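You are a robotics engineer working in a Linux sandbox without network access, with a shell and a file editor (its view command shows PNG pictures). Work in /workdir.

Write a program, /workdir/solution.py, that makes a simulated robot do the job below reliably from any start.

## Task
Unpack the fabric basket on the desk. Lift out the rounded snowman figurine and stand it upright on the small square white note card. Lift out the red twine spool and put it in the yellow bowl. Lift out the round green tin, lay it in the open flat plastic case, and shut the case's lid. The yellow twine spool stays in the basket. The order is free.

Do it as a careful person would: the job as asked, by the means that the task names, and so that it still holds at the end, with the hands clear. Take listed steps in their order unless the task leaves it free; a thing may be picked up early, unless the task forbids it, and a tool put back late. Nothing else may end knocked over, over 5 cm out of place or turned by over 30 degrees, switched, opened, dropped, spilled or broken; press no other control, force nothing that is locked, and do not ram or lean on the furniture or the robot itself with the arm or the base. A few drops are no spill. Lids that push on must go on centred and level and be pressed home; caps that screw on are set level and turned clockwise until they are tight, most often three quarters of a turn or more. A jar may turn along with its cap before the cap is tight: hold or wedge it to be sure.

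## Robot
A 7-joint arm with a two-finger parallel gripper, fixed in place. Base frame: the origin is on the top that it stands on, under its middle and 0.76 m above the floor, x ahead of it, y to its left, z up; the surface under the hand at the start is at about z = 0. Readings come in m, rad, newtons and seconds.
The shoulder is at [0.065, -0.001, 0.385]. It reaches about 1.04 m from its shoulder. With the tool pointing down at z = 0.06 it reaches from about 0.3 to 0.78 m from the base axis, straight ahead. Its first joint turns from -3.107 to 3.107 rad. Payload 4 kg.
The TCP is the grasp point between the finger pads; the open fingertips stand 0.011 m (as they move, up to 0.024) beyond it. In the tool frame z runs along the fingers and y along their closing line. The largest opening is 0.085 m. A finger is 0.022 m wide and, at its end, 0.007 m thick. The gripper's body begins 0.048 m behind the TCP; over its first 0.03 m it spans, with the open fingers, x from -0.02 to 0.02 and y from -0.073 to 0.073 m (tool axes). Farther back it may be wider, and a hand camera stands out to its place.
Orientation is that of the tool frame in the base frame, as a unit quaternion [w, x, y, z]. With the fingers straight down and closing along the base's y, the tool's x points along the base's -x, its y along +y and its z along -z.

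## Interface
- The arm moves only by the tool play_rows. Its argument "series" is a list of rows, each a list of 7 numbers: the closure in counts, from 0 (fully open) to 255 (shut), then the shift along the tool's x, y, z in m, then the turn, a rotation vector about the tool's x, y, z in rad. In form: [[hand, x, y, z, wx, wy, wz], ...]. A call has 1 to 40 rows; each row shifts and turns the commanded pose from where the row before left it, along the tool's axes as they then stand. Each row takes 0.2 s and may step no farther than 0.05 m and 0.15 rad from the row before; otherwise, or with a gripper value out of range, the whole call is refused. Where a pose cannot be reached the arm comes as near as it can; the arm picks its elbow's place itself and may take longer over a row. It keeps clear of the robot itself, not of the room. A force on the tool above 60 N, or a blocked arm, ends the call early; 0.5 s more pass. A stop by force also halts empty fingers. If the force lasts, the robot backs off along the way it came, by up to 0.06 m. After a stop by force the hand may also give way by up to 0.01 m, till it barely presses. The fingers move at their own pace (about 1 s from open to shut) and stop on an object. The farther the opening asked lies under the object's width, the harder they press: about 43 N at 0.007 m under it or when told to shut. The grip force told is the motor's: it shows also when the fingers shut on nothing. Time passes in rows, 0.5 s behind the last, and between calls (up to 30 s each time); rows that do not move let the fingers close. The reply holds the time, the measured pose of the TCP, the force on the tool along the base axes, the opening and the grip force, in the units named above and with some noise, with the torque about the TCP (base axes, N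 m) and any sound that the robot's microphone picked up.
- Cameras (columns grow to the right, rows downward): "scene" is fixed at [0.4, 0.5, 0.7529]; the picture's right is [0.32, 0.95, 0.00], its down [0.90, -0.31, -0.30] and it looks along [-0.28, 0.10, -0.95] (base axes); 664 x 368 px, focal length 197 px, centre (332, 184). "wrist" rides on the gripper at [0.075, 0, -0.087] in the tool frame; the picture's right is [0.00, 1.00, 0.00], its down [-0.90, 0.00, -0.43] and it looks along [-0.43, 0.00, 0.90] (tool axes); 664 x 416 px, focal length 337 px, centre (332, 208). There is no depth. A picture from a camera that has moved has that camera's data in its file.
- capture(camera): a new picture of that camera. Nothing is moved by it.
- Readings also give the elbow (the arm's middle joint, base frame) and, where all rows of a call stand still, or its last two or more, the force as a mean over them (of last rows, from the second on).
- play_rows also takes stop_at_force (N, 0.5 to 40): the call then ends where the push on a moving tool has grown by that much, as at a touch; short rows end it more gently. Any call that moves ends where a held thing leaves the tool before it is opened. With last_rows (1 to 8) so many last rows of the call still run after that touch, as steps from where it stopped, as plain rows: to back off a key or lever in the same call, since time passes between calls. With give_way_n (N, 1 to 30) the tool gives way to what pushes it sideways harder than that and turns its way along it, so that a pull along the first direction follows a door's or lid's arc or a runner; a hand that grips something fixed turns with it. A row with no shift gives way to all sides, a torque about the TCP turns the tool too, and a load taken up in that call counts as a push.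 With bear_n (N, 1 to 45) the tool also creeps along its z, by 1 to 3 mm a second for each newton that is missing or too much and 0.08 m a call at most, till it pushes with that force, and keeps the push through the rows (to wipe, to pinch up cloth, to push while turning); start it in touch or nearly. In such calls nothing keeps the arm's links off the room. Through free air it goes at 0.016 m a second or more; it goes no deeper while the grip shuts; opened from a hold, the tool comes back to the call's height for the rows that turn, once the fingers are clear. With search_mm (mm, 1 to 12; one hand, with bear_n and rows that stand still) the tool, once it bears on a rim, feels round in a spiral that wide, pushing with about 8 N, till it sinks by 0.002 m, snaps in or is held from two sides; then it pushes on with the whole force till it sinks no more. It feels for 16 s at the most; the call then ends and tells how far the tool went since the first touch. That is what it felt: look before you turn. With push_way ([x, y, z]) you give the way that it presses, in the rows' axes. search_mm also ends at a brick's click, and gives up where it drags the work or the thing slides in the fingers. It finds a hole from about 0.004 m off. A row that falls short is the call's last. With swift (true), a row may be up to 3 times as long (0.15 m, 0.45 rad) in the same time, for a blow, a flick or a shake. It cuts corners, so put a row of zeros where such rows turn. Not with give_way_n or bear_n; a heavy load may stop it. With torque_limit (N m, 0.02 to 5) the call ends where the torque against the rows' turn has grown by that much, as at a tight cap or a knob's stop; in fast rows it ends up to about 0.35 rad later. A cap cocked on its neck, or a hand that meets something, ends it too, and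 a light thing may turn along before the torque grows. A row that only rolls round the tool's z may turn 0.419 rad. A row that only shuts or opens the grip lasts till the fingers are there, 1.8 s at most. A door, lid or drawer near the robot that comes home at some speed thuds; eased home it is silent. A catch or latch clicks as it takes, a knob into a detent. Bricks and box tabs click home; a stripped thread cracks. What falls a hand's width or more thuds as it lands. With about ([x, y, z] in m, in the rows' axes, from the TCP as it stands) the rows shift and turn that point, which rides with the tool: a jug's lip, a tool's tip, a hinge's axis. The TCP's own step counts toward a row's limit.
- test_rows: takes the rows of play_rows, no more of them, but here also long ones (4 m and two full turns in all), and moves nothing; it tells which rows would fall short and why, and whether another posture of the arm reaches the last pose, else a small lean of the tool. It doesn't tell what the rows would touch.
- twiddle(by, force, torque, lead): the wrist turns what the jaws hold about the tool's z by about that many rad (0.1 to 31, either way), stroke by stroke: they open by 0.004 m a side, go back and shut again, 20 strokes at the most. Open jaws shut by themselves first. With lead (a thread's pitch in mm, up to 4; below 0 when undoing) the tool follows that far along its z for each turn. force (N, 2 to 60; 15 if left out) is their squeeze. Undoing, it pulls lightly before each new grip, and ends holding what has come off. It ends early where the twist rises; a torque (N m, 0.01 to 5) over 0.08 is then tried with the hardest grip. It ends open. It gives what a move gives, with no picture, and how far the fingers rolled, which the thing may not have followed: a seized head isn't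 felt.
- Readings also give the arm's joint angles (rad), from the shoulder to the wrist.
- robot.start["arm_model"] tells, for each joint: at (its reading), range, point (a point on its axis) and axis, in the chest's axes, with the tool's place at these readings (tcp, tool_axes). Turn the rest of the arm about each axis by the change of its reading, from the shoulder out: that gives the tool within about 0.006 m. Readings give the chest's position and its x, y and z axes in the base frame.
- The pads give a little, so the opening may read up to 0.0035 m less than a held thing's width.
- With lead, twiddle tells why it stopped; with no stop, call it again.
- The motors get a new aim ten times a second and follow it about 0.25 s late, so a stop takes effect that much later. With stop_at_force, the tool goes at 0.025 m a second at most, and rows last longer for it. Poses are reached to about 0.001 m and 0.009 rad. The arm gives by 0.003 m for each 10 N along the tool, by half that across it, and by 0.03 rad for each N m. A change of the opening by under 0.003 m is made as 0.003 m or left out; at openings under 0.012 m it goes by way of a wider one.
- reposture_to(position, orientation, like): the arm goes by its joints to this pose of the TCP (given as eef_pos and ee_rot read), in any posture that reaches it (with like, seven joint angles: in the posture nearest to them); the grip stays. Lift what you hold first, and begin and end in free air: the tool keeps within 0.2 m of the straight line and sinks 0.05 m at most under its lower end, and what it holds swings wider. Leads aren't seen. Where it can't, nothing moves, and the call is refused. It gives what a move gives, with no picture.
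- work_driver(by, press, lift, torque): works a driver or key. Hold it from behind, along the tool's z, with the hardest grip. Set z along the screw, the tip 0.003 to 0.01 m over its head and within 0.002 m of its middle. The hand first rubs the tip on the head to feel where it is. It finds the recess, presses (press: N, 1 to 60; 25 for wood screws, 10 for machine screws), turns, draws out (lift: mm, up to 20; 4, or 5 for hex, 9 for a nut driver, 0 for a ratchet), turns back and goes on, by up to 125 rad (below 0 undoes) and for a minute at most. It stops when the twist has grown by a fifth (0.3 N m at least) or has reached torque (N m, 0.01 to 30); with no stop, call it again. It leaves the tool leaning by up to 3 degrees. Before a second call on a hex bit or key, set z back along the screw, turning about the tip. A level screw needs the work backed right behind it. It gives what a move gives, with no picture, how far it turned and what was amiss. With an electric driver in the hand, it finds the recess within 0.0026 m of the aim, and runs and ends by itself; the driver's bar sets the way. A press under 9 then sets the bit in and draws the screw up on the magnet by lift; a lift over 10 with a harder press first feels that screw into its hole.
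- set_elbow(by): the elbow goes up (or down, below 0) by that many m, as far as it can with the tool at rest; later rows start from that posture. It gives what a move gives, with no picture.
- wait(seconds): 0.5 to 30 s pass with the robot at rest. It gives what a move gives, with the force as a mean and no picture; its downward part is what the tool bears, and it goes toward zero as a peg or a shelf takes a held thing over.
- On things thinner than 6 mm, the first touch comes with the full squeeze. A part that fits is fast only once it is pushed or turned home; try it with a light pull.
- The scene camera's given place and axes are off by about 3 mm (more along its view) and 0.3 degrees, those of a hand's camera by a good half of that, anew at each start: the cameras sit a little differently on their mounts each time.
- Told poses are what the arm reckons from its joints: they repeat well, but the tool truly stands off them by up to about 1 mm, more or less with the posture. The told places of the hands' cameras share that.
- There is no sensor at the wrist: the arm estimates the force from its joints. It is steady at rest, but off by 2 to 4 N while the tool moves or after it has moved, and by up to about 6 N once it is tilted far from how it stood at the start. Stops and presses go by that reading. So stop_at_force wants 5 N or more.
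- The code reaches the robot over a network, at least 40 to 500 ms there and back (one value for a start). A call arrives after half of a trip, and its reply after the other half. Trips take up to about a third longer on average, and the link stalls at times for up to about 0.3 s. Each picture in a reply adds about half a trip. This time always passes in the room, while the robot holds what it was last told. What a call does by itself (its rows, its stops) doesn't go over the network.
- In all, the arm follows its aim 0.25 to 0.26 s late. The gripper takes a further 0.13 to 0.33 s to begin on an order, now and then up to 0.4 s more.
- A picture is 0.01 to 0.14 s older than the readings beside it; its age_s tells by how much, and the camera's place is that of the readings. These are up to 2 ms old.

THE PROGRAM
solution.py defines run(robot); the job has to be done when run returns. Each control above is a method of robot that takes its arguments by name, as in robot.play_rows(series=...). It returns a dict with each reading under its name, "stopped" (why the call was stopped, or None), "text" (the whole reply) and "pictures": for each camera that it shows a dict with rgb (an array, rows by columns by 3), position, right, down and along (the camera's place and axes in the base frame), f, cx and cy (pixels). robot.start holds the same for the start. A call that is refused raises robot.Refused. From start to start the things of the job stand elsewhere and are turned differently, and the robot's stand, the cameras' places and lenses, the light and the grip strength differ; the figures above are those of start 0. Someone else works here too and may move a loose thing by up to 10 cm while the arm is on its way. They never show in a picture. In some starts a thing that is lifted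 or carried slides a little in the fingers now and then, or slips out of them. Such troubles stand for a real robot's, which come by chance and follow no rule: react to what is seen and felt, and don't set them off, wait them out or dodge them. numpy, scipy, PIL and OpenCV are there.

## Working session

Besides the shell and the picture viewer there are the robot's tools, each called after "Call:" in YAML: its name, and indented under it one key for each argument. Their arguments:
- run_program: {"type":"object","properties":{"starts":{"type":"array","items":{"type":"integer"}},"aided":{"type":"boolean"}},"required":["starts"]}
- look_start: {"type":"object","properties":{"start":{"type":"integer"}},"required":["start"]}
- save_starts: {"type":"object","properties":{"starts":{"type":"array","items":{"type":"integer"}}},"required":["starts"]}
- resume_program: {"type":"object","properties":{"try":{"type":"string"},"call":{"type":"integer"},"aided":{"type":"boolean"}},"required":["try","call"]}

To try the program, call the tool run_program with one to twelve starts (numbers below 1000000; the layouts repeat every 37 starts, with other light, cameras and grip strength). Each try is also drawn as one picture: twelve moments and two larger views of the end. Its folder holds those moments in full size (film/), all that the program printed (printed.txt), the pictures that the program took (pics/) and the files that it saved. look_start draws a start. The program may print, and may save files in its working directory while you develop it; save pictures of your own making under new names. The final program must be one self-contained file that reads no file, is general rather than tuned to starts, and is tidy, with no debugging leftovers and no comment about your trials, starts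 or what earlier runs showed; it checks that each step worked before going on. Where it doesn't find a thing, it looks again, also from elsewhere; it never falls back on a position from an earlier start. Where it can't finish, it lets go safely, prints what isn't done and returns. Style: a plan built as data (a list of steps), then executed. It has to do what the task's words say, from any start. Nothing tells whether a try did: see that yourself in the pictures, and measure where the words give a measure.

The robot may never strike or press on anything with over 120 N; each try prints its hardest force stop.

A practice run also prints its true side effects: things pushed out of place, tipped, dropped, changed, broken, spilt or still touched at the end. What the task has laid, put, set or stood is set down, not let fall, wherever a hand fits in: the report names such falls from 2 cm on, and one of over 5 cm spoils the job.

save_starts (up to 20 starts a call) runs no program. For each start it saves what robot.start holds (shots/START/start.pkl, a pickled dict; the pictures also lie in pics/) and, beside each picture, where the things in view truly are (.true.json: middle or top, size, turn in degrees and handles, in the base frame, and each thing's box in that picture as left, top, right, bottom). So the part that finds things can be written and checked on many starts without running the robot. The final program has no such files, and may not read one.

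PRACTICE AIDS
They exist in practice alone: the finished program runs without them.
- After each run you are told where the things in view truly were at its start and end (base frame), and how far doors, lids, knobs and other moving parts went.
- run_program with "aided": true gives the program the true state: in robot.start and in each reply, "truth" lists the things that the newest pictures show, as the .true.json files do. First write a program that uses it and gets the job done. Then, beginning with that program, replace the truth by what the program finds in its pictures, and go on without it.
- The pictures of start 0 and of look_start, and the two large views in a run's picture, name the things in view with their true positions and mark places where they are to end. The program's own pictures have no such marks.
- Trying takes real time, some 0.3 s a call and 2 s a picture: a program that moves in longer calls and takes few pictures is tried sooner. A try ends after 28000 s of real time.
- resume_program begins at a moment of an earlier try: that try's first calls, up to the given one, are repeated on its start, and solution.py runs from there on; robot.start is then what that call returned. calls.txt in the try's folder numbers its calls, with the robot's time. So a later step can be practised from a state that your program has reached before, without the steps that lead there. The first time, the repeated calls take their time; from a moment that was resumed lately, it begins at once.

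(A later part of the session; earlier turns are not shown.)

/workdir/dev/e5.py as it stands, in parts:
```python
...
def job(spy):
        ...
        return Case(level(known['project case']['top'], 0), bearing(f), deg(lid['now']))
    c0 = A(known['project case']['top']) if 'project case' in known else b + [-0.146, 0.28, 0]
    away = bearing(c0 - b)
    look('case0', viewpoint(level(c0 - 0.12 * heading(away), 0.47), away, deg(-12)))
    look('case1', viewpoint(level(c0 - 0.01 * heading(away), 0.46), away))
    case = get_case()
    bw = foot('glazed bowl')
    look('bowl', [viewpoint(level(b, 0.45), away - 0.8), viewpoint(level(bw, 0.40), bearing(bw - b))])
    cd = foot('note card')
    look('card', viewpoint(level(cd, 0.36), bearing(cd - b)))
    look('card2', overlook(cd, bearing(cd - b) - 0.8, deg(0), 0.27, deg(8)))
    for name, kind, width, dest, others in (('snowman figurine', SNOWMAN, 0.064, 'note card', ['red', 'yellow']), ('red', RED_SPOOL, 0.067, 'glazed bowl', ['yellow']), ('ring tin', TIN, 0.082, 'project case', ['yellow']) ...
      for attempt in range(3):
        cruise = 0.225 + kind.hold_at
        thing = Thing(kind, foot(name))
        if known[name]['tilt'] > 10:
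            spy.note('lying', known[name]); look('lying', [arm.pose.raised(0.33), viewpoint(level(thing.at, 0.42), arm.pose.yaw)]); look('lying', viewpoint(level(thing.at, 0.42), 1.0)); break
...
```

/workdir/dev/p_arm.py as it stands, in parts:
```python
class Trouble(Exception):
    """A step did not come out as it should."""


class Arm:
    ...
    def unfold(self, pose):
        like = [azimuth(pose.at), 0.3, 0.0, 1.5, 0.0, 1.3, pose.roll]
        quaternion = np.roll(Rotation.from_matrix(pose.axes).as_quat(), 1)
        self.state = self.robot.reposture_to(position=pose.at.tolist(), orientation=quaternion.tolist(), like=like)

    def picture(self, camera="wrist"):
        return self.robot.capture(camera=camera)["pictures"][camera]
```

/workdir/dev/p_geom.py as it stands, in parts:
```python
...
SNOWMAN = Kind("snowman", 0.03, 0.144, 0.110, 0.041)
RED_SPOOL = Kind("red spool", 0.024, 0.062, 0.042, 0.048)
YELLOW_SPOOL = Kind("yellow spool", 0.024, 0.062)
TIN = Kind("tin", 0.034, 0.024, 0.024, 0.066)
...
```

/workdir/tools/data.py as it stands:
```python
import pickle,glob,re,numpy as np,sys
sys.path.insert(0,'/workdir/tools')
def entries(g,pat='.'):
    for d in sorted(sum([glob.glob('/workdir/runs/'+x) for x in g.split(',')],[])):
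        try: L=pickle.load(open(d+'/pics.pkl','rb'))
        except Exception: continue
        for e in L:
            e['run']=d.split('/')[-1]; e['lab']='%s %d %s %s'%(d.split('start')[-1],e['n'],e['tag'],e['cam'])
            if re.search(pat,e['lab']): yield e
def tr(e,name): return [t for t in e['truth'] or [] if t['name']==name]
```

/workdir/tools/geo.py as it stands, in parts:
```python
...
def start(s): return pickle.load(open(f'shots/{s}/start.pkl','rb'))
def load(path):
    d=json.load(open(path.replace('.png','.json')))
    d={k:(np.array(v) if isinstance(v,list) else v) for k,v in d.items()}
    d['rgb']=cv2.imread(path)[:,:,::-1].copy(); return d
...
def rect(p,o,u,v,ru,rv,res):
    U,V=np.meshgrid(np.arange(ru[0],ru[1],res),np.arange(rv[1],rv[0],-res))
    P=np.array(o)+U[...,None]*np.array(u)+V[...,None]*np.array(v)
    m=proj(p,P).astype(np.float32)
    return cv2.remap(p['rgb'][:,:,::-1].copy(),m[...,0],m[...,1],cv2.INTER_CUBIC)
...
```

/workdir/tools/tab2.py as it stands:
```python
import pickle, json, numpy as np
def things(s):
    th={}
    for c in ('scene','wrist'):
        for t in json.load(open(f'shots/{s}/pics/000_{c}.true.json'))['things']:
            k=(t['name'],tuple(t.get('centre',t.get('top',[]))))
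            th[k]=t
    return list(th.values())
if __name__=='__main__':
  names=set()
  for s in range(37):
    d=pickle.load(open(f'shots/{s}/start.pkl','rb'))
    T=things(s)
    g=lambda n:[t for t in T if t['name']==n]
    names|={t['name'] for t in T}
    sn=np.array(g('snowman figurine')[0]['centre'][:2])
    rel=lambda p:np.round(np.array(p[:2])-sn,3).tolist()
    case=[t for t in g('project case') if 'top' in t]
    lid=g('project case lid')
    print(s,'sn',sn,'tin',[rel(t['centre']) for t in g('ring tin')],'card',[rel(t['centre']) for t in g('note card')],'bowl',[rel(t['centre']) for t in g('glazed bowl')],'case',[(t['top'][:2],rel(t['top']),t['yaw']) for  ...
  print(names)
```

View /workdir/view/s.jpg

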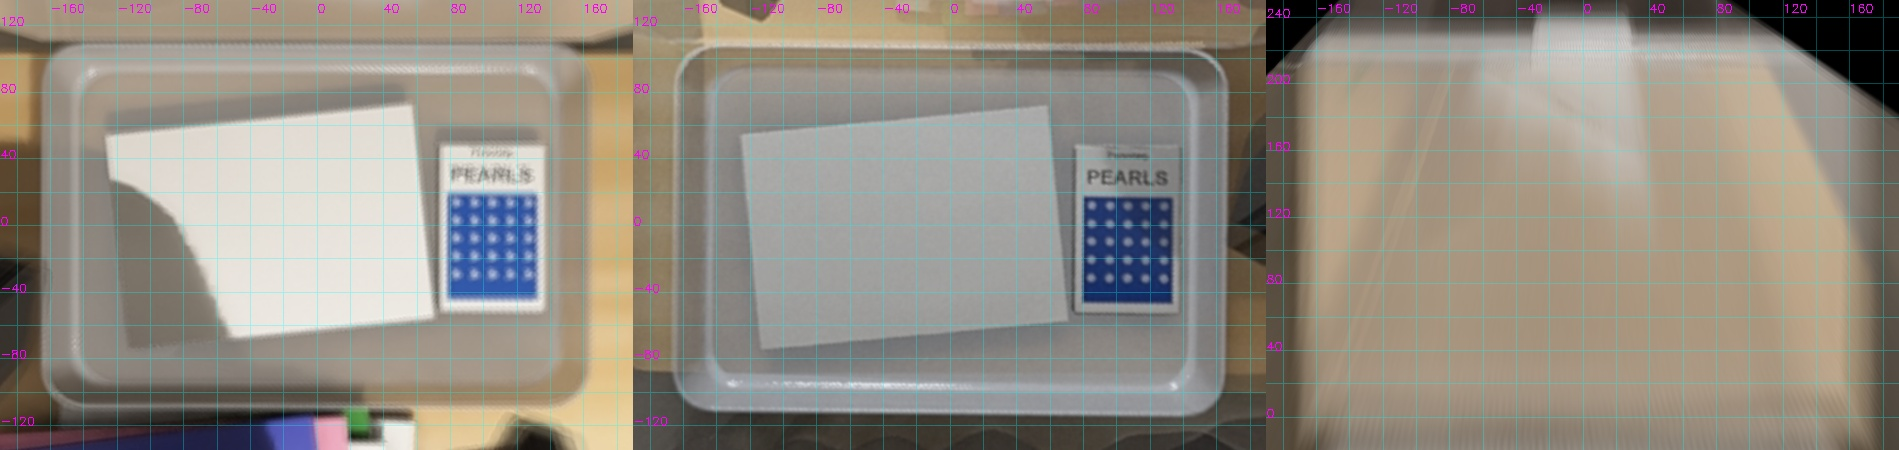

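```bash
cd /workdir && mkdir -p src && cat > src/a_geom.py <<'E'
"""Unpack the fabric basket: snowman onto the card, red spool into the bowl, tin into the case, lid shut."""
from dataclasses import dataclass, replace
from functools import lru_cache
from itertools import product

import cv2
import numpy as np
from scipy.spatial.transform import Rotation

deg = np.radians
UP = np.array([0.0, 0.0, 1.0])
SHOULDER = np.array([0.065, 0.0, 0.385])
WRIST_BACK = 0.31
WRIST_RANGE = (0.25, 0.72)
ROLL_RANGE = 2.9
CAMERA_AT = np.array([0.075, 0.0, -0.087])
CAMERA_TILT = np.arctan2(0.43, 0.903)
FULL_OPEN = 0.085


class Trouble(Exception):
    """A step did not come out as it should."""


# ---------------------------------------------------------------- geometry

def heading(angle):
    return np.stack([np.cos(angle), np.sin(angle), np.zeros_like(angle)], axis=-1)


def bearing(vector):
    return float(np.arctan2(vector[1], vector[0]))


def wrap(angle):
    return (angle + np.pi) % (2 * np.pi) - np.pi


def level(point, z):
    return np.array([point[0], point[1], z])


def apart(a, b):
    return float(np.hypot(a[0] - b[0], a[1] - b[1]))


def azimuth(point):
    return bearing(point - SHOULDER)


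def unit(vector):
    return vector / np.linalg.norm(vector, axis=-1, keepdims=True)


def turns(count):
    return np.linspace(0, 2 * np.pi, count, endpoint=False)


def line(a, b, step=0.009):
    return np.linspace(a, b, int(np.linalg.norm(np.subtract(b, a)) / step) + 2)


def circle(centre, axis, radius, count=24):
    """Points of a circle about the axis, and the tangents there."""
    first = unit(np.cross(axis, np.eye(3)[np.argmin(np.abs(axis))]))
    spokes = heading(turns(count))[:, :2] @ [first, np.cross(axis, first)]
    return centre + radius * spokes, np.cross(axis, spokes)


def stroke(a, b, count):
    """Points of a straight edge, and the tangents there."""
    return np.linspace(a, b, count), np.tile(unit(b - a), (count, 1))


def rectangle(centre, yaw, length, width, corner, count):
    """The four sides, counter-clockwise, without their corners."""
    sides = []
    for quarter in range(4):
        out, half = (length / 2, width / 2 - corner) if quarter % 2 == 0 else (width / 2, length / 2 - corner)
        middle, way = centre + out * heading(yaw + quarter * np.pi / 2), heading(yaw + (quarter + 1) * np.pi / 2)
        sides.append(stroke(middle - half * way, middle + half * way, count))
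    return sides


@dataclass(frozen=True)
class Pose:
    """The tool's pose. Yaw points to the camera's side; a positive pitch swings the fingers that way."""
    at: np.ndarray
    yaw: float
    pitch: float = 0.0

    @property
    def axes(self):
        side = heading(self.yaw)
        x = side * np.cos(self.pitch) + UP * np.sin(self.pitch)
        z = side * np.sin(self.pitch) - UP * np.cos(self.pitch)
        return np.column_stack([x, np.cross(z, x), z])

    @property
    def roll(self):
        return wrap(self.yaw - azimuth(self.at))

    @property
    def in_reach(self):
        stretch = np.linalg.norm(self.backed(WRIST_BACK).at - SHOULDER)
        return WRIST_RANGE[0] < stretch < WRIST_RANGE[1] and abs(self.roll) < ROLL_RANGE

    def shifted(self, by):
        return replace(self, at=self.at + by)

    def raised(self, z):
        return replace(self, at=level(self.at, z))

    def backed(self, by):
        return self.shifted(-by * self.axes[:, 2])

    def backed_to(self, z):
        return self.backed((z - self.at[2]) / np.cos(self.pitch))

    def place(self, points):
        return self.at + points @ self.axes.T

    def towards(self, other, part):
        turn = other.roll - self.roll + wrap(azimuth(other.at) - azimuth(self.at))
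        return Pose(self.at + part * (other.at - self.at), self.yaw + part * turn,
                    self.pitch + part * (other.pitch - self.pitch))


def between(a, b, step, turn=0.13):
    swing = abs(a.towards(b, 1.0).yaw - a.yaw) + abs(b.pitch - a.pitch)
    count = max(1, int(np.ceil(max(np.linalg.norm(b.at - a.at) / step, swing / turn))))
    return [a.towards(b, (i + 1) / count) for i in range(count)]


def viewpoint(eye, yaw, slant=0.0):
    """The pose that puts the hand's camera at eye, looking down, or slanted towards the fingers."""
    pose = Pose(np.zeros(3), yaw, CAMERA_TILT - slant)
    return pose.shifted(eye - pose.place(CAMERA_AT))


@lru_cache(maxsize=None)
def finger_points(width):
    """The outline of the finger on the tool's +y side at this opening, in tool axes."""
    sine = 0.641 - (FULL_OPEN - width) / 0.114
    tip, half = 0.011 + 0.057 * (np.sqrt(1 - sine ** 2) - 0.7675), width / 2
    outline = [(0.011, half, tip - 0.038), (0.011, half, tip), (0.011, half + 0.008, tip),
               (0.011, half + 0.014, tip - 0.036), (0.0135, half + 0.028, tip - 0.045),
               (0.0135, half + 0.031, tip - 0.051), (0.0135, 0.0625 + 0.07 * width, -0.063 - 0.29 * width),
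               (0.02, 0.04, -0.1)]
    edges = [*zip(outline, outline[1:]), ((0.02, half + 0.015, tip - 0.045), (0.02, 0.012, -0.05))]
    side = np.vstack([line(a, b) for a, b in edges])
    return np.vstack([side, side * (-1, 1, 1)])


@lru_cache(maxsize=None)
def hand_points(width):
    """The outline of fingers, camera and wrist, in tool axes."""
    camera = [(0.04, 0.015, -0.115), (0.062, 0.016, -0.09), (0.088, 0.016, -0.078), (0.1, 0.016, -0.104)]
    housing = [((0.085, 0.047, -0.142), end)
               for end in ((0.03, 0.047, -0.142), (0.085, 0.0, -0.142), (0.085, 0.047, -0.178))]
    side = np.vstack([finger_points(width)] + [line(a, b) for a, b in [*zip(camera, camera[1:]), *housing]])
    wrist = [heading(turns(16)) * (0.04 if back < 0.16 else 0.048) - UP * back for back in np.arange(0.1, 0.36, 0.02)]
    return np.vstack([side, side * (1, -1, 1), *wrist])


def clearance(poses, points, obstacles):
    """The least gap between the obstacles and points that ride with the tool through the poses."""
    placed = np.vstack([pose.place(points) for pose in poses])
    return min([obstacle.gaps(placed).min() for obstacle in obstacles], default=1.0)


def corner_gap(beside, above):
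    return np.where(beside > 0, np.hypot(beside, np.maximum(above, 0)), np.maximum(beside, above))


E
cat > src/b_shapes.py <<'E'
# ---------------------------------------------------------------- what things look like, and the room they take

@dataclass(frozen=True)
class Mark:
    """Points where a picture should show a cue: an edge along the tangents, or a colour."""
    cue: str
    points: np.ndarray
    tangents: np.ndarray = None
    weight: float = 1.0


@dataclass(frozen=True)
class Basket:
    """At: the middle of its rim."""
    at: np.ndarray
    yaw: float
    name = "basket"
    HALF = np.array([0.114, 0.097])
    POWER = 3.3
    DEPTH = 0.159
    RIM_Z = 0.196

    @property
    def floor(self):
        return self.at[2] - self.DEPTH

    @property
    def axes(self):
        return heading(self.yaw + np.array([0, np.pi / 2]))

    def variants(self, step):
        return [replace(self, yaw=self.yaw + way * step / 0.06) for way in (0, -1, 1)]

    def marks(self, eye):
        spokes = heading(turns(48) + 0.06)[:, :2]
        spokes = spokes / np.linalg.norm(spokes, self.POWER, axis=1, keepdims=True)
        marks = []
        for wall in (-0.002, 0.002):
            points = self.at + spokes * (self.HALF + wall) @ self.axes
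            tangents = unit(np.roll(points, -1, axis=0) - np.roll(points, 1, axis=0))
            marks += [Mark("edge", points[part], tangents[part]) for part in np.split(np.arange(48), 3)]
        return marks

    def outside(self, points):
        """How far the points lie outside the rim, seen from above."""
        parts = np.abs((points - self.at) @ self.axes.T) / self.HALF + 1e-6
        size = np.linalg.norm(parts, self.POWER, axis=-1, keepdims=True)
        return (size[..., 0] - 1) / np.linalg.norm((parts / size) ** (self.POWER - 1) / self.HALF, axis=-1)

    def gaps(self, points):
        out, height = self.outside(points), points[:, 2] - self.floor
        lining = np.interp(height, [0, 0.035, 0.07, 0.12, self.DEPTH], [-0.016, -0.003, 0.001, 0.001, -0.002])
        return corner_gap(np.maximum(lining - out, out - 0.012), height - self.DEPTH)


@dataclass(frozen=True)
class Card:
    at: np.ndarray
    yaw: float
    name = "note card"
    LENGTH, WIDTH = 0.065, 0.045

    def variants(self, step):
        return [replace(self, yaw=self.yaw + way * step / 0.025) for way in (0, -1, 1)]

    def marks(self, eye):
        sides = rectangle(self.at, self.yaw, self.LENGTH, self.WIDTH, 0.003, 10)
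        face = np.vstack([points for points, _ in rectangle(self.at, self.yaw, 0.05, 0.03, 0.003, 3)])
        return [Mark("paler", *side) for side in sides] + [Mark("white", face)]


@dataclass(frozen=True)
class Case:
    """At: the middle of its foot. Yaw points from the hinge to the catch. Lid: how far it is open, if known."""
    at: np.ndarray
    yaw: float
    lid: float = None
    name = "case"
    LENGTH, WIDTH, HEIGHT, CORNER = 0.33, 0.22, 0.05, 0.025
    HINGE_Z, LID_LENGTH, LID_REACH, LID_HALF = 0.052, 0.338, 0.2275, 0.006

    @property
    def front(self):
        return heading(self.yaw)

    @property
    def along(self):
        return heading(self.yaw + np.pi / 2)

    @property
    def hinge(self):
        return self.at - self.front * (self.WIDTH / 2 + 0.001) + UP * self.HINGE_Z

    def lid_axes(self, angle):
        """The way from the hinge to the lid's free edge, and the normal of its outer face."""
        return self.front * np.cos(angle) + UP * np.sin(angle), UP * np.cos(angle) - self.front * np.sin(angle)

    def variants(self, step):
        turned = [replace(self, yaw=self.yaw + way * step / 0.15) for way in (0, -1, 1)]
        if self.lid is None:
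            return turned
        return turned + [replace(self, lid=max(0.0, self.lid + way * step / 0.1)) for way in (-1, 1)]

    def marks(self, eye):
        rim = rectangle(self.at + UP * self.HEIGHT, self.yaw, self.WIDTH, self.LENGTH, self.CORNER, 14)
        foot = rectangle(self.at + UP * 0.003, self.yaw, 0.21, 0.322, self.CORNER, 6)
        marks = [Mark("edge", *side) for side in rim] + [Mark("edge", *map(np.vstack, zip(*foot)))]
        return marks if self.lid is None else marks + self.lid_marks()

    def lid_marks(self):
        out, half = self.lid_axes(self.lid)[0], self.along * self.LID_LENGTH / 2
        sides = [stroke(self.hinge + end + out * 0.03, self.hinge + end + out * 0.2, 12) for end in (half, -half)]
        free = self.hinge + out * self.LID_REACH
        return [Mark("edge", *edge, 0.7) for edge in (*sides, stroke(free - 0.85 * half, free + 0.85 * half, 20))]

    def gaps(self, points):
        out, normal = self.lid_axes(self.lid)
        local = (points - self.hinge - out * self.LID_REACH / 2) @ np.column_stack([self.along, out, normal])
        beyond = np.abs(local) - (self.LID_LENGTH / 2, self.LID_REACH / 2, self.LID_HALF)
        lid = np.linalg.norm(np.maximum(beyond, 0), axis=1) + np.minimum(beyond.max(axis=1), 0)
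        local = (points - self.at) @ np.column_stack([self.along, self.front])
        wall = np.abs((np.abs(local) - (self.LENGTH / 2, self.WIDTH / 2)).max(axis=1)) - 0.003
        return np.minimum(lid, corner_gap(wall, points[:, 2] - self.HEIGHT))


@dataclass(frozen=True)
class Kind:
    """A round thing, by heights along its axis and radii. It is held at hold_at, where it is hold_width wide."""
    name: str
    radius: float
    height: float
    balls: tuple = ()
    drums: tuple = ()
    rings: tuple = ()
    paint: tuple = ()
    hold_at: float = 0.0
    hold_width: float = 0.0
    opening: float = 0.0

    def girth(self, heights):
        radii = [np.sqrt(np.maximum(r ** 2 - (heights - z) ** 2, 0)) for z, r in self.balls]
        radii += [r * ((heights > low) & (heights < high)) for low, high, r in self.drums]
        return np.max([np.zeros_like(heights), *radii], axis=0)


SNOWMAN = Kind("snowman", 0.03, 0.144,
               balls=((0.03, 0.03), (0.07, 0.0245), (0.105, 0.02)),
               drums=((0.085, 0.091, 0.019), (0.12, 0.124, 0.0205), (0.124, 0.144, 0.0125)),
               paint=(("brown", 0.04, 0.0285), ("brown", 0.088, 0.0192)),
               hold_at=0.11, hold_width=0.041, opening=0.064)
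RED_SPOOL = Kind("red spool", 0.024, 0.062,
                 drums=((0.0, 0.062, 0.012), (0.004, 0.058, 0.0235)),
                 paint=(("red", 0.058, 0.018), ("red", 0.03, 0.0237)),
                 hold_at=0.042, hold_width=0.047, opening=0.067)
YELLOW_SPOOL = replace(RED_SPOOL, name="yellow spool", paint=(("yellow", 0.058, 0.018), ("yellow", 0.03, 0.0237)))
TIN = Kind("tin", 0.0345, 0.024,
           drums=((0.0, 0.016, 0.033), (0.016, 0.024, 0.0345)), rings=((0.024, 0.0225),),
           paint=(("green", 0.024, 0.0318), ("green", 0.02, 0.0347), ("white", 0.024, 0.019)),
           hold_at=0.024, hold_width=0.068, opening=0.082)
BOWL = Kind("bowl", 0.06, 0.051, rings=((0.051, 0.06), (0.051, 0.057)),
            paint=(("yellow", 0.045, 0.051), ("yellow", 0.03, 0.042)))


@dataclass(frozen=True)
class Thing:
    """At: the middle of its foot."""
    kind: Kind
    at: np.ndarray
    axis: np.ndarray = None

    def __post_init__(self):
        if self.axis is None:
            object.__setattr__(self, "axis", UP)

    @property
    def name(self):
        return self.kind.name

    @property
    def upright(self):
        return self.axis[2] > 0.9

    def station(self, z):
        return self.at + self.axis * z

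    def variants(self, step):
        return [self]

    def shown(self, points, eye):
        """Which of the points the thing itself does not hide from the eye."""
        steps = np.arange(0.002, self.kind.height + 0.02, 0.003)[:, None, None]
        way = points + steps * unit(eye - points) - self.at
        heights = way @ self.axis
        radii = np.sqrt(np.maximum((way ** 2).sum(axis=-1) - heights ** 2, 0))
        return (radii > self.kind.girth(heights) - 0.0002).all(axis=0)

    def marks(self, eye):
        kind, marks = self.kind, []
        edges = [circle(self.station(z), unit(eye - self.station(z)), r) for z, r in kind.balls]
        edges += [circle(self.station(z), self.axis, r) for z, r in kind.rings]
        for low, high, r in kind.drums:
            edges += [circle(self.station(z), self.axis, r) for z in (low, high)]
            side = unit(np.cross(self.axis, eye - self.at) + 1e-9) * r
            edges += [stroke(self.station(low) + way * side, self.station(high) + way * side, 5) for way in (-1, 1)]
        for points, tangents in edges:
            seen = self.shown(points, eye)
            share = (np.linalg.norm(np.cross(tangents, unit(eye - points)), axis=1) * seen)[1:]
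            length = share @ np.linalg.norm(np.diff(points, axis=0), axis=1)
            if seen.sum() > 2 and length > 0.01:
                marks.append(Mark("edge", points[seen], tangents[seen], length))
        total = sum(mark.weight for mark in marks)
        patches = {}
        for colour, z, r in kind.paint:
            points = circle(self.station(z), self.axis, r, 16)[0]
            patches.setdefault(colour, []).extend(points[self.shown(points, eye)])
        return marks + [Mark(colour, np.array(points), None, 0.5 * total / len(patches))
                        for colour, points in patches.items() if len(points) > 2]

    def outline(self):
        heights = np.linspace(0.001, self.kind.height - 0.001, 13)
        radii = self.kind.girth(heights)
        return np.vstack([circle(self.station(z), self.axis, r, 16)[0] for z, r in zip(heights, radii)])

    def gaps(self, points):
        heights = (points - self.at) @ self.axis
        radii = np.linalg.norm(np.cross(points - self.at, self.axis), axis=1)
        return corner_gap(radii - self.kind.radius, np.maximum(heights - self.kind.height, -heights))


E
cat > src/c_see.py <<'E'
# ---------------------------------------------------------------- finding things in pictures

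WAYS = 16
UNSEEN = 0.15


def ramp(values, low, high):
    return np.clip((values - low) / (high - low), 0, 1)


def blurred(image, sigma):
    return cv2.GaussianBlur(image, (0, 0), sigma)


def slopes(image):
    return (cv2.Sobel(image, cv2.CV_32F, *way, scale=0.125) for way in ((1, 0), (0, 1)))


class View:
    """One picture, read as maps of cues between 0 and 1. What the given outlines cover counts as unseen."""

    def __init__(self, picture, covers=()):
        self.eye = np.array(picture["position"], dtype=float)
        self.axes = np.column_stack([picture[name] for name in ("right", "down", "along")])
        self.focal, self.centre = picture["f"], np.array([picture["cx"], picture["cy"]]) - 0.5
        self.logs = np.log(blurred(picture["rgb"].astype(np.float32), 0.7) + 8)
        self.blind = np.zeros(self.logs.shape[:2], np.uint8)
        for points in covers:
            pixels = self.project(points[(points - self.eye) @ self.axes[:, 2] > 0.01])
            cv2.fillConvexPoly(self.blind, cv2.convexHull(pixels.round().astype(np.int32)), 1)
        self.blind = cv2.dilate(self.blind, np.ones((9, 9), np.uint8))
        self.blind[[0, 1, -2, -1]] = self.blind[:, [0, 1, -2, -1]] = 1
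        self.maps = {}

    def project(self, points):
        return self.pixels((points - self.eye) @ self.axes)

    def pixels(self, local):
        return self.centre + self.focal * local[..., :2] / np.maximum(local[..., 2:], 1e-3)

    def sees(self, points):
        column, row = np.clip(self.project(points).round(), 0, np.array(self.blind.shape[::-1]) - 1).astype(int).T
        return self.blind[row, column] == 0

    def cue(self, name):
        """The cue's maps: one for a colour, one for each direction of an edge."""
        red, green, blue = cv2.split(self.logs)
        warm, yellow, light = red - green, green - blue, (red + green + blue) / 3
        ways = [(np.float32(np.cos(angle)), np.float32(np.sin(angle))) for angle in turns(WAYS)]
        if name == "edge":
            gx, gy = slopes(cv2.merge([light, warm, yellow]))
            scale = 2.5 * blurred(np.sqrt((gx ** 2 + gy ** 2).sum(axis=2)), 2.5) + 0.012
            across = [np.sqrt(((c * gy - s * gx) ** 2).sum(axis=2)) for c, s in ways[:WAYS // 2]]
            return [ramp((across[i] - across[i - WAYS // 4]) / scale, 0, 1) for i in range(WAYS // 2)]
        if name == "paler":
            gx, gy = slopes(blurred(yellow + warm, 0.8))
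            scale = 2.0 * blurred(np.hypot(gx, gy), 2.5) + 0.004
            return [ramp((c * gy - s * gx - np.abs(c * gx + s * gy)) / scale, 0, 1) for c, s in ways]
        colours = {
            "red": lambda: ramp(warm - yellow / 2, 0.3, 0.5),
            "brown": lambda: ramp(warm - yellow / 2, 0.1, 0.25),
            "green": lambda: ramp(np.minimum(-warm, yellow), 0.03, 0.15),
            "yellow": lambda: ramp(yellow - warm, 0.35, 0.6),
            "white": lambda: ramp(np.hypot(warm, yellow), 0.35, 0.2) * ramp(light - blurred(light, 15), -0.25, -0.05),
        }
        return [colours[name]()]

    def layers(self, name, slack):
        """The cue's maps in one tall picture, widened so that a mark may be off by slack pixels."""
        if (name, 0) not in self.maps:
            self.maps[name, 0] = np.vstack([np.where(self.blind, np.float32(UNSEEN), m) for m in self.cue(name)])
        if (name, slack) not in self.maps:
            disc = cv2.getStructuringElement(cv2.MORPH_ELLIPSE, (2 * slack + 1, 2 * slack + 1))
            self.maps[name, slack] = blurred(cv2.dilate(self.maps[name, 0], disc), 0.5 * slack)
        return self.maps[name, slack]

    def match(self, marks, shifts, step):
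        """How well the marks show at each shift: a geometric mean, so that every mark has to."""
        rows, columns = self.blind.shape
        moves, total = (shifts @ self.axes)[:, None], 0.0
        for mark in marks:
            local = (mark.points - self.eye) @ self.axes
            slack = 0 if mark.tangents is None else min(4, int(0.6 * step * self.focal / max(local[0, 2], 0.05)))
            layers = self.layers(mark.cue, slack)
            pixels = np.clip(self.pixels(local + moves), 0, (columns - 1, rows - 1)).astype(np.float32)
            if mark.tangents is not None:
                du, dv = (self.project(mark.points + 1e-3 * mark.tangents) - self.pixels(local)).T
                pixels[..., 1] += rows * (np.round(np.arctan2(dv, du) * WAYS / (2 * np.pi)) % (len(layers) // rows))
            values = cv2.remap(layers, pixels, None, cv2.INTER_LINEAR)
            total = total + mark.weight * np.log(values.mean(axis=1) + 0.05)
        return np.exp(total / sum(mark.weight for mark in marks)) - 0.05


def square(half, step):
    ticks = np.arange(-round(half / step), round(half / step) + 1) * step
    return np.array(list(product(ticks, ticks, [0.0])))


def scores(shape, views, shifts, step=0.0):
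    return np.mean([view.match(shape.marks(view.eye), shifts, step) for view in views], axis=0)


def score(shape, views):
    return float(scores(shape, views, np.zeros((1, 3)))[0])


def best_shift(shape, views, shifts, step):
    values = scores(shape, views, shifts, step)
    return values.max(), replace(shape, at=shape.at + shifts[values.argmax()])


def best(pairs):
    return max(pairs, key=lambda pair: pair[0])


def refine(shape, views, step):
    """The best fit near the shape, by ever finer shifts and turns: its score, and the shape there."""
    while True:
        value, shape = best(best_shift(variant, views, square(2 * step, step), step) for variant in shape.variants(step))
        if step < 0.0006:
            return value, shape
        step *= 0.6


def search(guesses, views, half, step, keep=5):
    """The best fits, best first, that lie within half of any of the guesses along x and y."""
    rough = sorted((best_shift(guess, views, square(half, step), step) for guess in guesses), key=lambda pair: -pair[0])
    starts = []
    for _, shape in rough:
        if len(starts) < keep and sum(apart(shape.at, other.at) < 2.5 * step for other in starts) < 2:
            starts.append(shape)
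    return sorted((refine(shape, views, 0.6 * step) for shape in starts), key=lambda pair: -pair[0])


E
cat > tools/lib.py <<'E'
import sys,time; sys.path.insert(0,'/workdir/tools')
from data import *
import os
for f in sorted(glob.glob('/workdir/src/[a-e]_*.py')): exec(compile(open(f).read(),f,'exec'))
def pose_of(s):
    R=Rotation.from_quat(np.roll(s['ee_rot'],-1)).as_matrix(); x,y,z=R.T; yaw=bearing(y)+np.pi/2
    return Pose(np.array(s['eef_pos']),yaw,float(np.arctan2(z@heading(yaw),-z[2])))
def mkview(e,extra=()):
    p=pose_of(e['state']); F=finger_points(round(e['state']['grip_width'],3))
    if e['cam']=='scene': return View(e['pic'])
    return View(e['pic'],[p.place(x*m) for m in ((1,1,1),(1,-1,1)) for x in (F[F[:,2]>-0.03],F[F[:,2]<-0.02])]+list(extra))
foot=lambda t:np.array([*t['centre'][:2],t['foot_top_z'][0]])
def true_shapes(e):
    o={}
    for t in e['truth'] or []:
        n=t['name']
        if n=='fabric basket': o['basket']=Basket(level(t['centre'],.196),deg(t['yaw']))
        if n=='note card': o['note card']=Card(level(t['centre'],0.0005),deg(t['yaw']+90))
        if n=='glazed bowl': o['bowl']=Thing(BOWL,foot(t))
        if n=='snowman figurine': o['snowman']=Thing(SNOWMAN,foot(t))
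        if n=='ring tin': o['tin']=Thing(TIN,foot(t))
        if n=='project case' and 'centre' in t or n=='project case' and 'case' not in o:
            l=tr(e,'project case lid'); o['case']=Case(level(t.get('centre',t.get('top')),0),deg(t['yaw']-90),deg(l[0]['now']) if l else None)
    sp=sorted(tr(e,'twine spool'),key=lambda t:-t['centre'][1])
    if len(sp)==2: o['red spool']=Thing(RED_SPOOL,foot(sp[0])); o['yellow spool']=Thing(YELLOW_SPOOL,foot(sp[1]))
    return o
def draw(e,shapes,col=(255,0,255),im=None,k=1):
    v=mkview(e)
    if im is None:
        im=e['pic']['rgb'].copy(); im[v.blind>0]//=2; im=cv2.resize(im,None,fx=k,fy=k,interpolation=cv2.INTER_CUBIC)
    for s in shapes:
        for m in s.marks(v.eye):
            for p in v.project(m.points):
                if np.abs(p).max()<5000: cv2.circle(im,tuple(((p+.5)*k*16-8).astype(int).tolist()),14,col if m.tangents is not None else (0,255,255),-1,cv2.LINE_AA,4)
    return im
E
cat > /tmp/a.py <<'E'
exec(open('/workdir/tools/lib.py').read())
R={}
rng=np.random.default_rng(0); t0=time.time()
for e in entries('009_*,010_*',sys.argv[1]):
    v=mkview(e); T=true_shapes(e)
    for n in sys.argv[2].split(','):
        if n not in T: continue
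        s=T[n]
        if v.sees(np.vstack([m.points for m in s.marks(v.eye)])).mean()<.6: continue
        val,f=refine(replace(s,at=s.at+level(rng.normal(0,.002,2),0)),[v],0.003)
        d=(f.at-s.at)*1000; p=pose_of(e['state'])
        R.setdefault((e['tag'][:9],n),[]).append([val,d@heading(p.yaw),d@heading(p.yaw+np.pi/2),d[0],d[1],np.linalg.norm(d),np.degrees(getattr(f,'yaw',0)-getattr(s,'yaw',0))])
for k,a in R.items():
    a=np.array(a); print(k,len(a),'score',np.round(np.percentile(a[:,0],[0,50]),2),'tool',a[:,1:3].mean(0).round(1),a[:,1:3].std(0).round(1),'xy',a[:,3:5].mean(0).round(1),'max',a[:,5].max().round(1),'yaw',np.abs(a[:,6]).max().round(1))
print(time.time()-t0)
E
cp /tmp/a.py tools/acc.py; python3 tools/acc.py '(v1 wrist|v2|over snow|case1|bowl wrist|card wrist|card2)' 'basket,snowman,red spool,yellow spool,tin,bowl,note card,case'
```

```text
('v1', 'basket') 14 score [0.32 0.36] tool [0.5 0.3] [1.5 1.6] xy [-0.4  0.3] max 3.4 yaw 1.8
('v1', 'snowman') 14 score [0.38 0.45] tool [-0.7 -0.2] [1.6 1.5] xy [ 0.7 -0.4] max 4.7 yaw 0.0
('v1', 'red spool') 14 score [0.59 0.61] tool [-0.2  0.1] [1.7 1.6] xy [ 0.2 -0.2] max 4.5 yaw 0.0
('v1', 'yellow spool') 14 score [0.55 0.59] tool [0.2 0.3] [1.3 1.5] xy [-0.3  0. ] max 3.0 yaw 0.0
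('v1', 'tin') 14 score [0.55 0.61] tool [-0.2 -0. ] [1.6 1.5] xy [ 0.2 -0. ] max 3.7 yaw 0.0
('v1', 'note card') 5 score [0.23 0.4 ] tool [-1.8  0.4] [2.6 2.4] xy [ 1.1 -1.5] max 6.1 yaw 0.9
('v2', 'basket') 14 score [0.28 0.3 ] tool [1.2 1.9] [1.6 2.3] xy [-1.8  1.5] max 7.0 yaw 2.9
('v2', 'snowman') 14 score [0.47 0.52] tool [-0.2 -1. ] [1.5 1.4] xy [ 1.1 -0.3] max 3.8 yaw 0.0
('v2', 'red spool') 14 score [0.54 0.57] tool [-0.  0.] [1.4 1.5] xy [ 0.1 -0. ] max 2.8 yaw 0.0
('v2', 'yellow spool') 14 score [0.56 0.6 ] tool [0.5 0.4] [1.3 1.1] xy [-0.3  0.5] max 3.0 yaw 0.0
('v2', 'tin') 14 score [0.54 0.62] tool [0.4 0.2] [1.3 1.1] xy [-0.1  0.4] max 3.4 yaw 0.0
('v2', 'bowl') 14 score [0.42 0.55] tool [0.8 0.6] [2.1 1.8] xy [-0.3  0.9] max 5.2 yaw 0.0
('v2', 'note card') 14 score [0.1  0.27] tool [ 0.8 -1.3] [1.8 2.2] xy [1.4 0.7] max 5.1 yaw 10.4
('case1', 'case') 14 score [0.44 0.5 ] tool [-0.5  0.9] [1.7 1.7] xy [-0.5 -0.8] max 4.8 yaw 0.7
('bowl', 'bowl') 14 score [0.54 0.55] tool [-0.2  1.8] [1.4 1.8] xy [-1.3  1.4] max 4.6 yaw 0.0
('bowl', 'note card') 9 score [0.43 0.48] tool [-0.5 -0.6] [1.5 1.3] xy [-0.1 -0.7] max 3.5 yaw 0.9
('card', 'bowl') 14 score [0.4  0.44] tool [-0.2  0.6] [1.6 1.8] xy [-0.2  0.6] max 4.1 yaw 0.0
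('card', 'note card') 14 score [0.61 0.67] tool [-0.1  0.1] [1.3 1.6] xy [-0.1  0.1] max 3.0 yaw 0.9
('over snow', 'snowman') 14 score [0.33 0.48] tool [-1.8  0.1] [2.2 1.3] xy [2.1 0.6] max 5.4 yaw 0.0
('over snow', 'yellow spool') 14 score [0.42 0.46] tool [0.3 0.3] [1.6 1.7] xy [-0.1  0.9] max 3.4 yaw 0.0
('over snow', 'tin') 4 score [0.54 0.57] tool [0.6 1.4] [0.9 0.8] xy [0.5 1.4] max 2.5 yaw 0.0
('v1', 'bowl') 12 score [0.41 0.56] tool [1.9 0.5] [2.2 1.9] xy [-1.4  1.3] max 5.1 yaw 0.0
('card2', 'bowl') 10 score [0.45 0.5 ] tool [-1.7 -1.3] [2.  1.4] xy [-2.1  0.3] max 5.6 yaw 0.0
('card2', 'note card') 10 score [0.64 0.69] tool [-0.7 -0.4] [1.5 1.7] xy [-0.8  0.3] max 3.5 yaw 0.9
('over snow', 'red spool') 10 score [0.49 0.51] tool [ 0.1 -0.1] [1.3 1.8] xy [-0.1  0.1] max 3.1 yaw 0.0
('over snow', 'bowl') 10 score [0.08 0.08] tool [ 0.5 -3. ] [4.5 5.9] xy [-0.8  2.9] max 14.5 yaw 0.0
('over snow', 'note card') 10 score [0.15 0.2 ] tool [ 0.2 -2.7] [4.8 6.5] xy [-0.5  2.7] max 14.4 yaw 10.0
35.293598651885986
```

```bash
cd /workdir && cat > /tmp/a.py <<'E'
exec(open('/workdir/tools/lib.py').read())
from geo import rect
ims=[]
for tag in ('v1 wrist','v2'):
    acc=[]
    for e in entries('010_*',tag):
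        T=true_shapes(e); b=T['basket']; v=mkview(e)
        d=np.mean([refine(T[n],[v],.002)[1].at-T[n].at for n in('tin','red spool','yellow spool')],0)
        acc.append(rect(e['pic'],b.at+d*.85,b.axes[0],b.axes[1],(-.14,.14),(-.125,.125),.0004)[:625,:700].astype(float))
    im=np.mean(acc,0).astype(np.uint8)
    for m in b.marks(v.eye):
        for p in (m.points-b.at)@b.axes.T: cv2.circle(im,(int((p[0]+.14)/.0004),int((.125-p[1])/.0004)),2,(255,0,255),-1)
    ims.append(im)
cv2.imwrite('view/s.jpg',np.hstack(ims))
E
python3 /tmp/a.py
```

```text
(no output)
```

View /workdir/view/s.jpg

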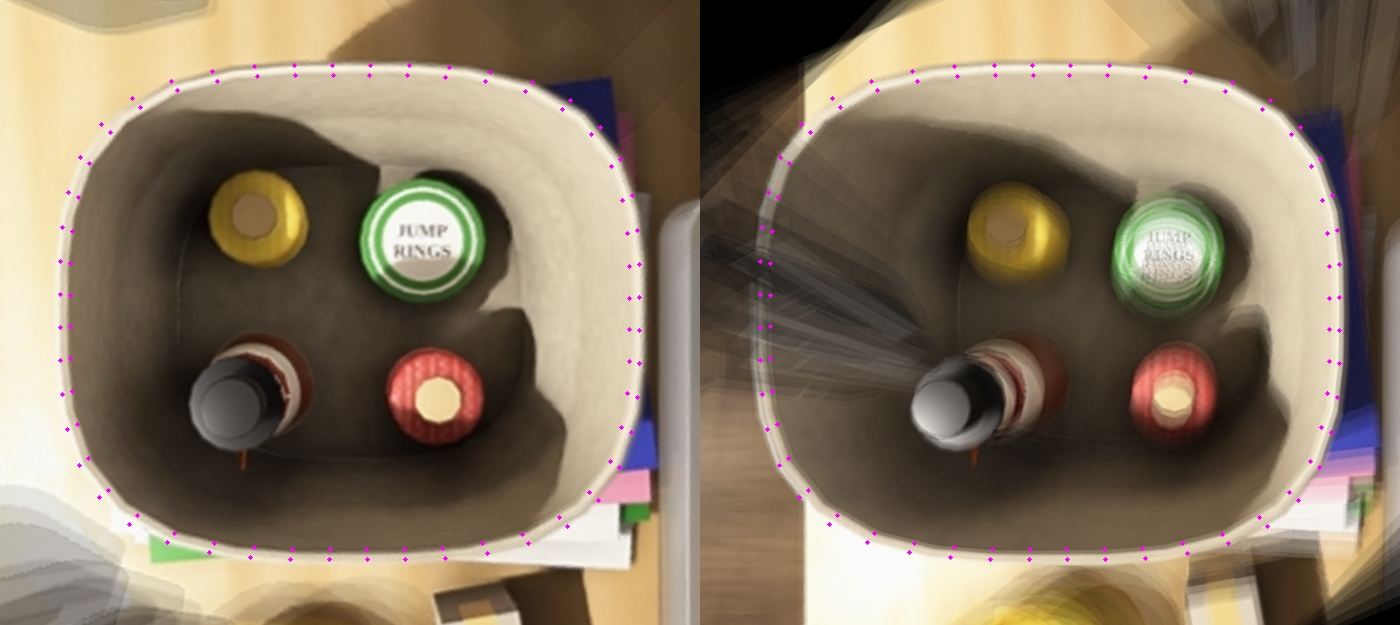

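```bash
cd /workdir && python3 - <<'E'
import re
s=open('src/b_shapes.py').read()
s=s.replace('''    """Points where a picture should show a cue: an edge along the tangents, or a colour."""''','''    """Points where a picture should show a cue, give or take the play: an edge along the tangents, or a colour."""''')
s=s.replace("    weight: float = 1.0\n","    weight: float = 1.0\n    play: float = 0.0\n")
s=s.replace('marks += [Mark("edge", points[part], tangents[part]) for','marks += [Mark("edge", points[part], tangents[part], play=0.0015) for')
s=s.replace('''        return [replace(self, yaw=self.yaw + way * step / 0.06) for way in (0, -1, 1)]
''','''        return ([replace(self, yaw=self.yaw + way * step / 0.06) for way in (0, -1, 1)]
                + [replace(self, at=self.at + way * 2 * step * UP) for way in (-1, 1)])
''')
s=s.replace("    RIM_Z = 0.196\n","")
open('src/b_shapes.py','w').write(s)
s=open('src/c_see.py').read()
s=s.replace('''            slack = 0 if mark.tangents is None else min(4, int(0.6 * step * self.focal / max(local[0, 2], 0.05)))
''','''            play = 0.0 if mark.tangents is None else mark.play + 0.6 * step
            slack = min(4, int(play * self.focal / max(local[:, 2].mean(), 0.05) + 0.3))
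''')
open('src/c_see.py','w').write(s)
E
cat > /tmp/a.py <<'E'
exec(open('/workdir/tools/lib.py').read())
import json
from tab2 import things
for s in range(0,37):
    d=pickle.load(open(f'shots/{s}/start.pkl','rb')); t0=time.time()
    V=[mkview(dict(pic=d['pictures'][c],cam=c,state=d)) for c in('scene','wrist')]
    sn=[t for t in things(s) if 'snowman' in t['name']][0]; b=level(np.array(sn['centre'])+[-.064,.007,0],.196)
    G=[Basket(np.array([x,y,.159+z]),deg(a)) for x in(.2,.4,.6) for y in np.arange(-.5,.6,.2) for z in(.01,.04) for a in range(0,180,30)]
    r=search(G,V,.1,.0125,4)
    print(s,[(round(v,2),int(apart(x.at,b)*1000),int(1000*(x.at[2]-.196))) for v,x in r[:4]],round(time.time()-t0,1))
E
python3 /tmp/a.py | awk '{printf "%s\n",$0}' | cut -c1-100 | sed 's/np.float64//g' | head -40
```

```text
0 [(np.float32(0.48), 5, 4), (np.float32(0.46), 5, 3), (np.float32(0.29), 312, 3), (np.float32(0.28)
1 [(np.float32(0.42), 6, -5), (np.float32(0.42), 4, -4), (np.float32(0.35), 17, -14), (np.float32(0.
2 [(np.float32(0.43), 7, 0), (np.float32(0.43), 7, -2), (np.float32(0.3), 334, -8), (np.float32(0.28
3 [(np.float32(0.45), 3, 4), (np.float32(0.45), 4, 4), (np.float32(0.29), 13, -34), (np.float32(0.28
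4 [(np.float32(0.44), 1, -2), (np.float32(0.43), 2, -1), (np.float32(0.4), 5, -11), (np.float32(0.21
5 [(np.float32(0.41), 2, 0), (np.float32(0.4), 3, 0), (np.float32(0.24), 302, 7), (np.float32(0.22),
6 [(np.float32(0.38), 4, -11), (np.float32(0.38), 5, -12), (np.float32(0.24), 227, -39), (np.float32
7 [(np.float32(0.41), 8, 1), (np.float32(0.41), 8, 1), (np.float32(0.36), 6, -9), (np.float32(0.27),
8 [(np.float32(0.5), 4, 3), (np.float32(0.5), 4, 3), (np.float32(0.47), 6, -8), (np.float32(0.34), 4
9 [(np.float32(0.4), 1, -2), (np.float32(0.36), 5, -11), (np.float32(0.27), 11, 5), (np.float32(0.21
10 [(np.float32(0.39), 7, 0), (np.float32(0.37), 4, -6), (np.float32(0.3), 12, -32), (np.float32(0.2
11 [(np.float32(0.46), 1, -3), (np.float32(0.39), 4, -6), (np.float32(0.26), 315, -26), (np.float32(
12 [(np.float32(0.43), 3, 1), (np.float32(0.42), 3, 3), (np.float32(0.27), 309, 21), (np.float32(0.2
13 [(np.float32(0.51), 3, 0), (np.float32(0.51), 3, 0), (np.float32(0.29), 262, -22), (np.float32(0.
14 [(np.float32(0.41), 2, 4), (np.float32(0.41), 2, 4), (np.float32(0.23), 283, -29), (np.float32(0.
15 [(np.float32(0.4), 5, 3), (np.float32(0.4), 4, 3), (np.float32(0.35), 29, -19), (np.float32(0.19)
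16 [(np.float32(0.47), 0, 0), (np.float32(0.47), 0, 0), (np.float32(0.33), 308, 2), (np.float32(0.27
17 [(np.float32(0.45), 7, 8), (np.float32(0.44), 6, 8), (np.float32(0.34), 256, 13), (np.float32(0.3
18 [(np.float32(0.47), 6, 7), (np.float32(0.47), 6, 7), (np.float32(0.28), 46, 8), (np.float32(0.27)
19 [(np.float32(0.47), 1, -2), (np.float32(0.47), 1, -2), (np.float32(0.4), 6, -10), (np.float32(0.2
20 [(np.float32(0.42), 2, -3), (np.float32(0.36), 5, 0), (np.float32(0.23), 324, -32), (np.float32(0
21 [(np.float32(0.37), 4, 6), (np.float32(0.35), 6, -13), (np.float32(0.25), 378, -23), (np.float32(
22 [(np.float32(0.49), 0, -4), (np.float32(0.49), 2, -6), (np.float32(0.29), 284, -21), (np.float32(
23 [(np.float32(0.46), 3, -4), (np.float32(0.46), 4, -6), (np.float32(0.4), 5, -15), (np.float32(0.2
24 [(np.float32(0.47), 0, -2), (np.float32(0.46), 1, 0), (np.float32(0.23), 204, -30), (np.float32(0
25 [(np.float32(0.45), 2, 0), (np.float32(0.42), 1, -2), (np.float32(0.23), 291, -26), (np.float32(0
26 [(np.float32(0.5), 1, 0), (np.float32(0.5), 1, 0), (np.float32(0.27), 26, -26), (np.float32(0.23)
27 [(np.float32(0.41), 1, -4), (np.float32(0.41), 9, -16), (np.float32(0.29), 326, -41), (np.float32
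28 [(np.float32(0.39), 3, 3), (np.float32(0.39), 3, 3), (np.float32(0.37), 29, -21), (np.float32(0.3
29 [(np.float32(0.39), 7, 4), (np.float32(0.39), 7, 3), (np.float32(0.2), 254, -17), (np.float32(0.1
30 [(np.float32(0.44), 0, 0), (np.float32(0.44), 0, 1), (np.float32(0.25), 306, -41), (np.float32(0.
31 [(np.float32(0.48), 0, -1), (np.float32(0.47), 0, -2), (np.float32(0.3), 287, -41), (np.float32(0
32 [(np.float32(0.41), 4, -6), (np.float32(0.39), 9, -10), (np.float32(0.23), 202, -23), (np.float32
33 [(np.float32(0.38), 4, -12), (np.float32(0.37), 3, -12), (np.float32(0.28), 187, -24), (np.float3
34 [(np.float32(0.5), 3, 3), (np.float32(0.5), 4, 3), (np.float32(0.33), 307, 19), (np.float32(0.26)
35 [(np.float32(0.45), 3, -5), (np.float32(0.4), 3, -16), (np.float32(0.22), 252, -25), (np.float32(
36 [(np.float32(0.47), 3, -1), (np.float32(0.46), 4, -2), (np.float32(0.25), 281, -49), (np.float32(
```

```bash
cd /workdir && sed -i 's/    return values.max(), replace/    return float(values.max()), replace/' src/c_see.py && cat > /tmp/a.py <<'E'
exec(open('/workdir/tools/lib.py').read())
from tab2 import things
out={'case':[],'bowl':[]}; t0=time.time()
for s in range(0,37):
    d=pickle.load(open(f'shots/{s}/start.pkl','rb'))
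    V=[mkview(dict(pic=d['pictures'][c],cam=c,state=d)) for c in('scene','wrist')]
    sn=np.array([t for t in things(s) if 'snowman' in t['name']][0]['centre']); b=level(sn+[-.064,.007,0],0)
    T=true_shapes(dict(truth=things(s))); 
    spots=[b+p for p in square(.4,.2) if np.linalg.norm(p)<.5]
    for n,G,st in(('case',[Case(p,deg(a)) for p in spots for a in range(0,180,10)],.0125),('bowl',[Thing(BOWL,p) for p in spots],.008)):
        t=T[n].at if n in T else b+[-.146,.281,0]
        r=search(G,V,.1,st,5); ok=[v for v,x in r if apart(x.at,t)<.02]; bad=[v for v,x in r if apart(x.at,t)>=.02]
        out[n].append('%d:%d/%d'%(s,100*max(ok,default=0),100*max(bad,default=0)))
for n in out: print(n,' '.join(out[n]))
print(time.time()-t0)
E
python3 /tmp/a.py
```

```text
case 0:38/26 1:0/22 2:38/26 3:29/24 4:32/25 5:34/24 6:26/22 7:0/22 8:36/22 9:38/21 10:26/17 11:40/27 12:0/20 13:35/25 14:41/27 15:0/20 16:37/18 17:33/23 18:24/25 19:37/26 20:0/19 21:30/22 22:37/26 23:34/25 24:45/27 25:44/29 26:0/19 27:32/19 28:0/24 29:38/23 30:37/22 31:39/23 32:40/26 33:0/24 34:36/20 35:27/23 36:38/23
bowl 0:64/20 1:30/15 2:60/19 3:59/17 4:57/19 5:55/20 6:55/18 7:44/24 8:61/20 9:62/20 10:53/19 11:60/20 12:59/19 13:63/21 14:45/21 15:49/21 16:64/20 17:50/19 18:60/19 19:63/23 20:35/18 21:60/17 22:59/26 23:57/21 24:63/17 25:62/17 26:48/20 27:57/24 28:53/27 29:50/19 30:57/20 31:56/19 32:55/23 33:53/19 34:65/24 35:58/19 36:59/22
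113.66637706756592
```

```bash
cd /workdir && cat > /tmp/a.py <<'E'
exec(open('/workdir/tools/lib.py').read())
D={}
for run in ('010_start38','010_start41','010_start42','010_start49','010_start54','010_start52','009_start20'):
    E=list(entries(run,'wrist'))
    off=[]
    for e in E:
        if e['tag'] in('v2','find snowman figurine'):
            T=true_shapes(e); v=mkview(e)
            off+=[(refine(T[n],[v],.002)[1].at-T[n].at)@v.axes for n in('tin','red spool','yellow spool') if n in T]
    off=np.mean(off,0)*[1,1,0]
    for e in E:
        for n,pat in(('snowman','v2|(find|over|near) snow'),('red spool','v2|(find|over|near) red'),('tin','(find|over|near) ring'),('bowl','bowl|v2|card2')):
            T=true_shapes(e)
            if re.match(pat,e['tag']) and n in T:
                v=mkview(e); v.eye=v.eye-v.axes@off; D.setdefault(n,[]).append((v,T[n]))
G=square(.001,.001)
def total(n,k): return np.mean([scores(replace(s,kind=k),[v],G).max() for v,s in D[n]])
for n,k,make,x in(
 ('snowman',SNOWMAN,lambda k,x:replace(k,balls=((x[0],x[1]),(x[2],x[3]),(x[4],x[5])),drums=((x[6],x[7],x[8]),(x[9],x[10],x[11]),(x[10],x[12],x[13])),paint=(('brown',x[0]+.01,np.sqrt(x[1]**2-1e-4)+.0002),('brown',(x[6]+x[7])/2,x[8]+.0002))),[.03,.03,.07,.0245,.105,.02,.085,.091,.019,.12,.124,.0205,.144,.0125]),
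 ('red spool',RED_SPOOL,lambda k,x:replace(k,drums=((0,x[0],x[1]),(x[2],x[3],x[4])),paint=(('red',x[3],.018),('red',.03,x[4]+.0002))),[.062,.012,.004,.058,.0235]),
 ('tin',TIN,lambda k,x:replace(k,drums=((0,x[0],x[1]),(x[0],.024,x[2])),rings=((.024,x[3]),)),[.016,.033,.0345,.0225]),
 ('bowl',BOWL,lambda k,x:replace(k,rings=((x[0],x[1]),(x[0],x[2]))),[.051,.06,.057])):
    x=np.array(x); b=b0=total(n,make(k,x))
    for st in(.002,.001,.0005):
        for i in range(len(x)):
            for w in(-1,1):
                for _ in range(3):
                    y=x.copy(); y[i]+=w*st; t=total(n,make(k,y))
                    if t>b: b,x=t,y
                    else: break
    print(n,len(D[n]),round(b0,3),round(b,3),x.round(4).tolist())
E
time python3 /tmp/a.py
```

```text
snowman 28 0.428 0.539 [0.0305, 0.028, 0.074, 0.025, 0.111, 0.02, 0.092, 0.092, 0.019, 0.125, 0.1275, 0.0205, 0.1455, 0.0125]
red spool 28 0.519 0.553 [0.064, 0.0115, 0.0095, 0.0565, 0.0245]
tin 21 0.621 0.625 [0.017, 0.0335, 0.0345, 0.023]
bowl 20 0.51 0.574 [0.0535, 0.058, 0.058]/workdir/src/a_geom.py:52: RuntimeWarning: invalid value encountered in divide
  return vector / np.linalg.norm(vector, axis=-1, keepdims=True)

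real	0m47.270s
user	0m37.331s
sys	0m9.994s
```

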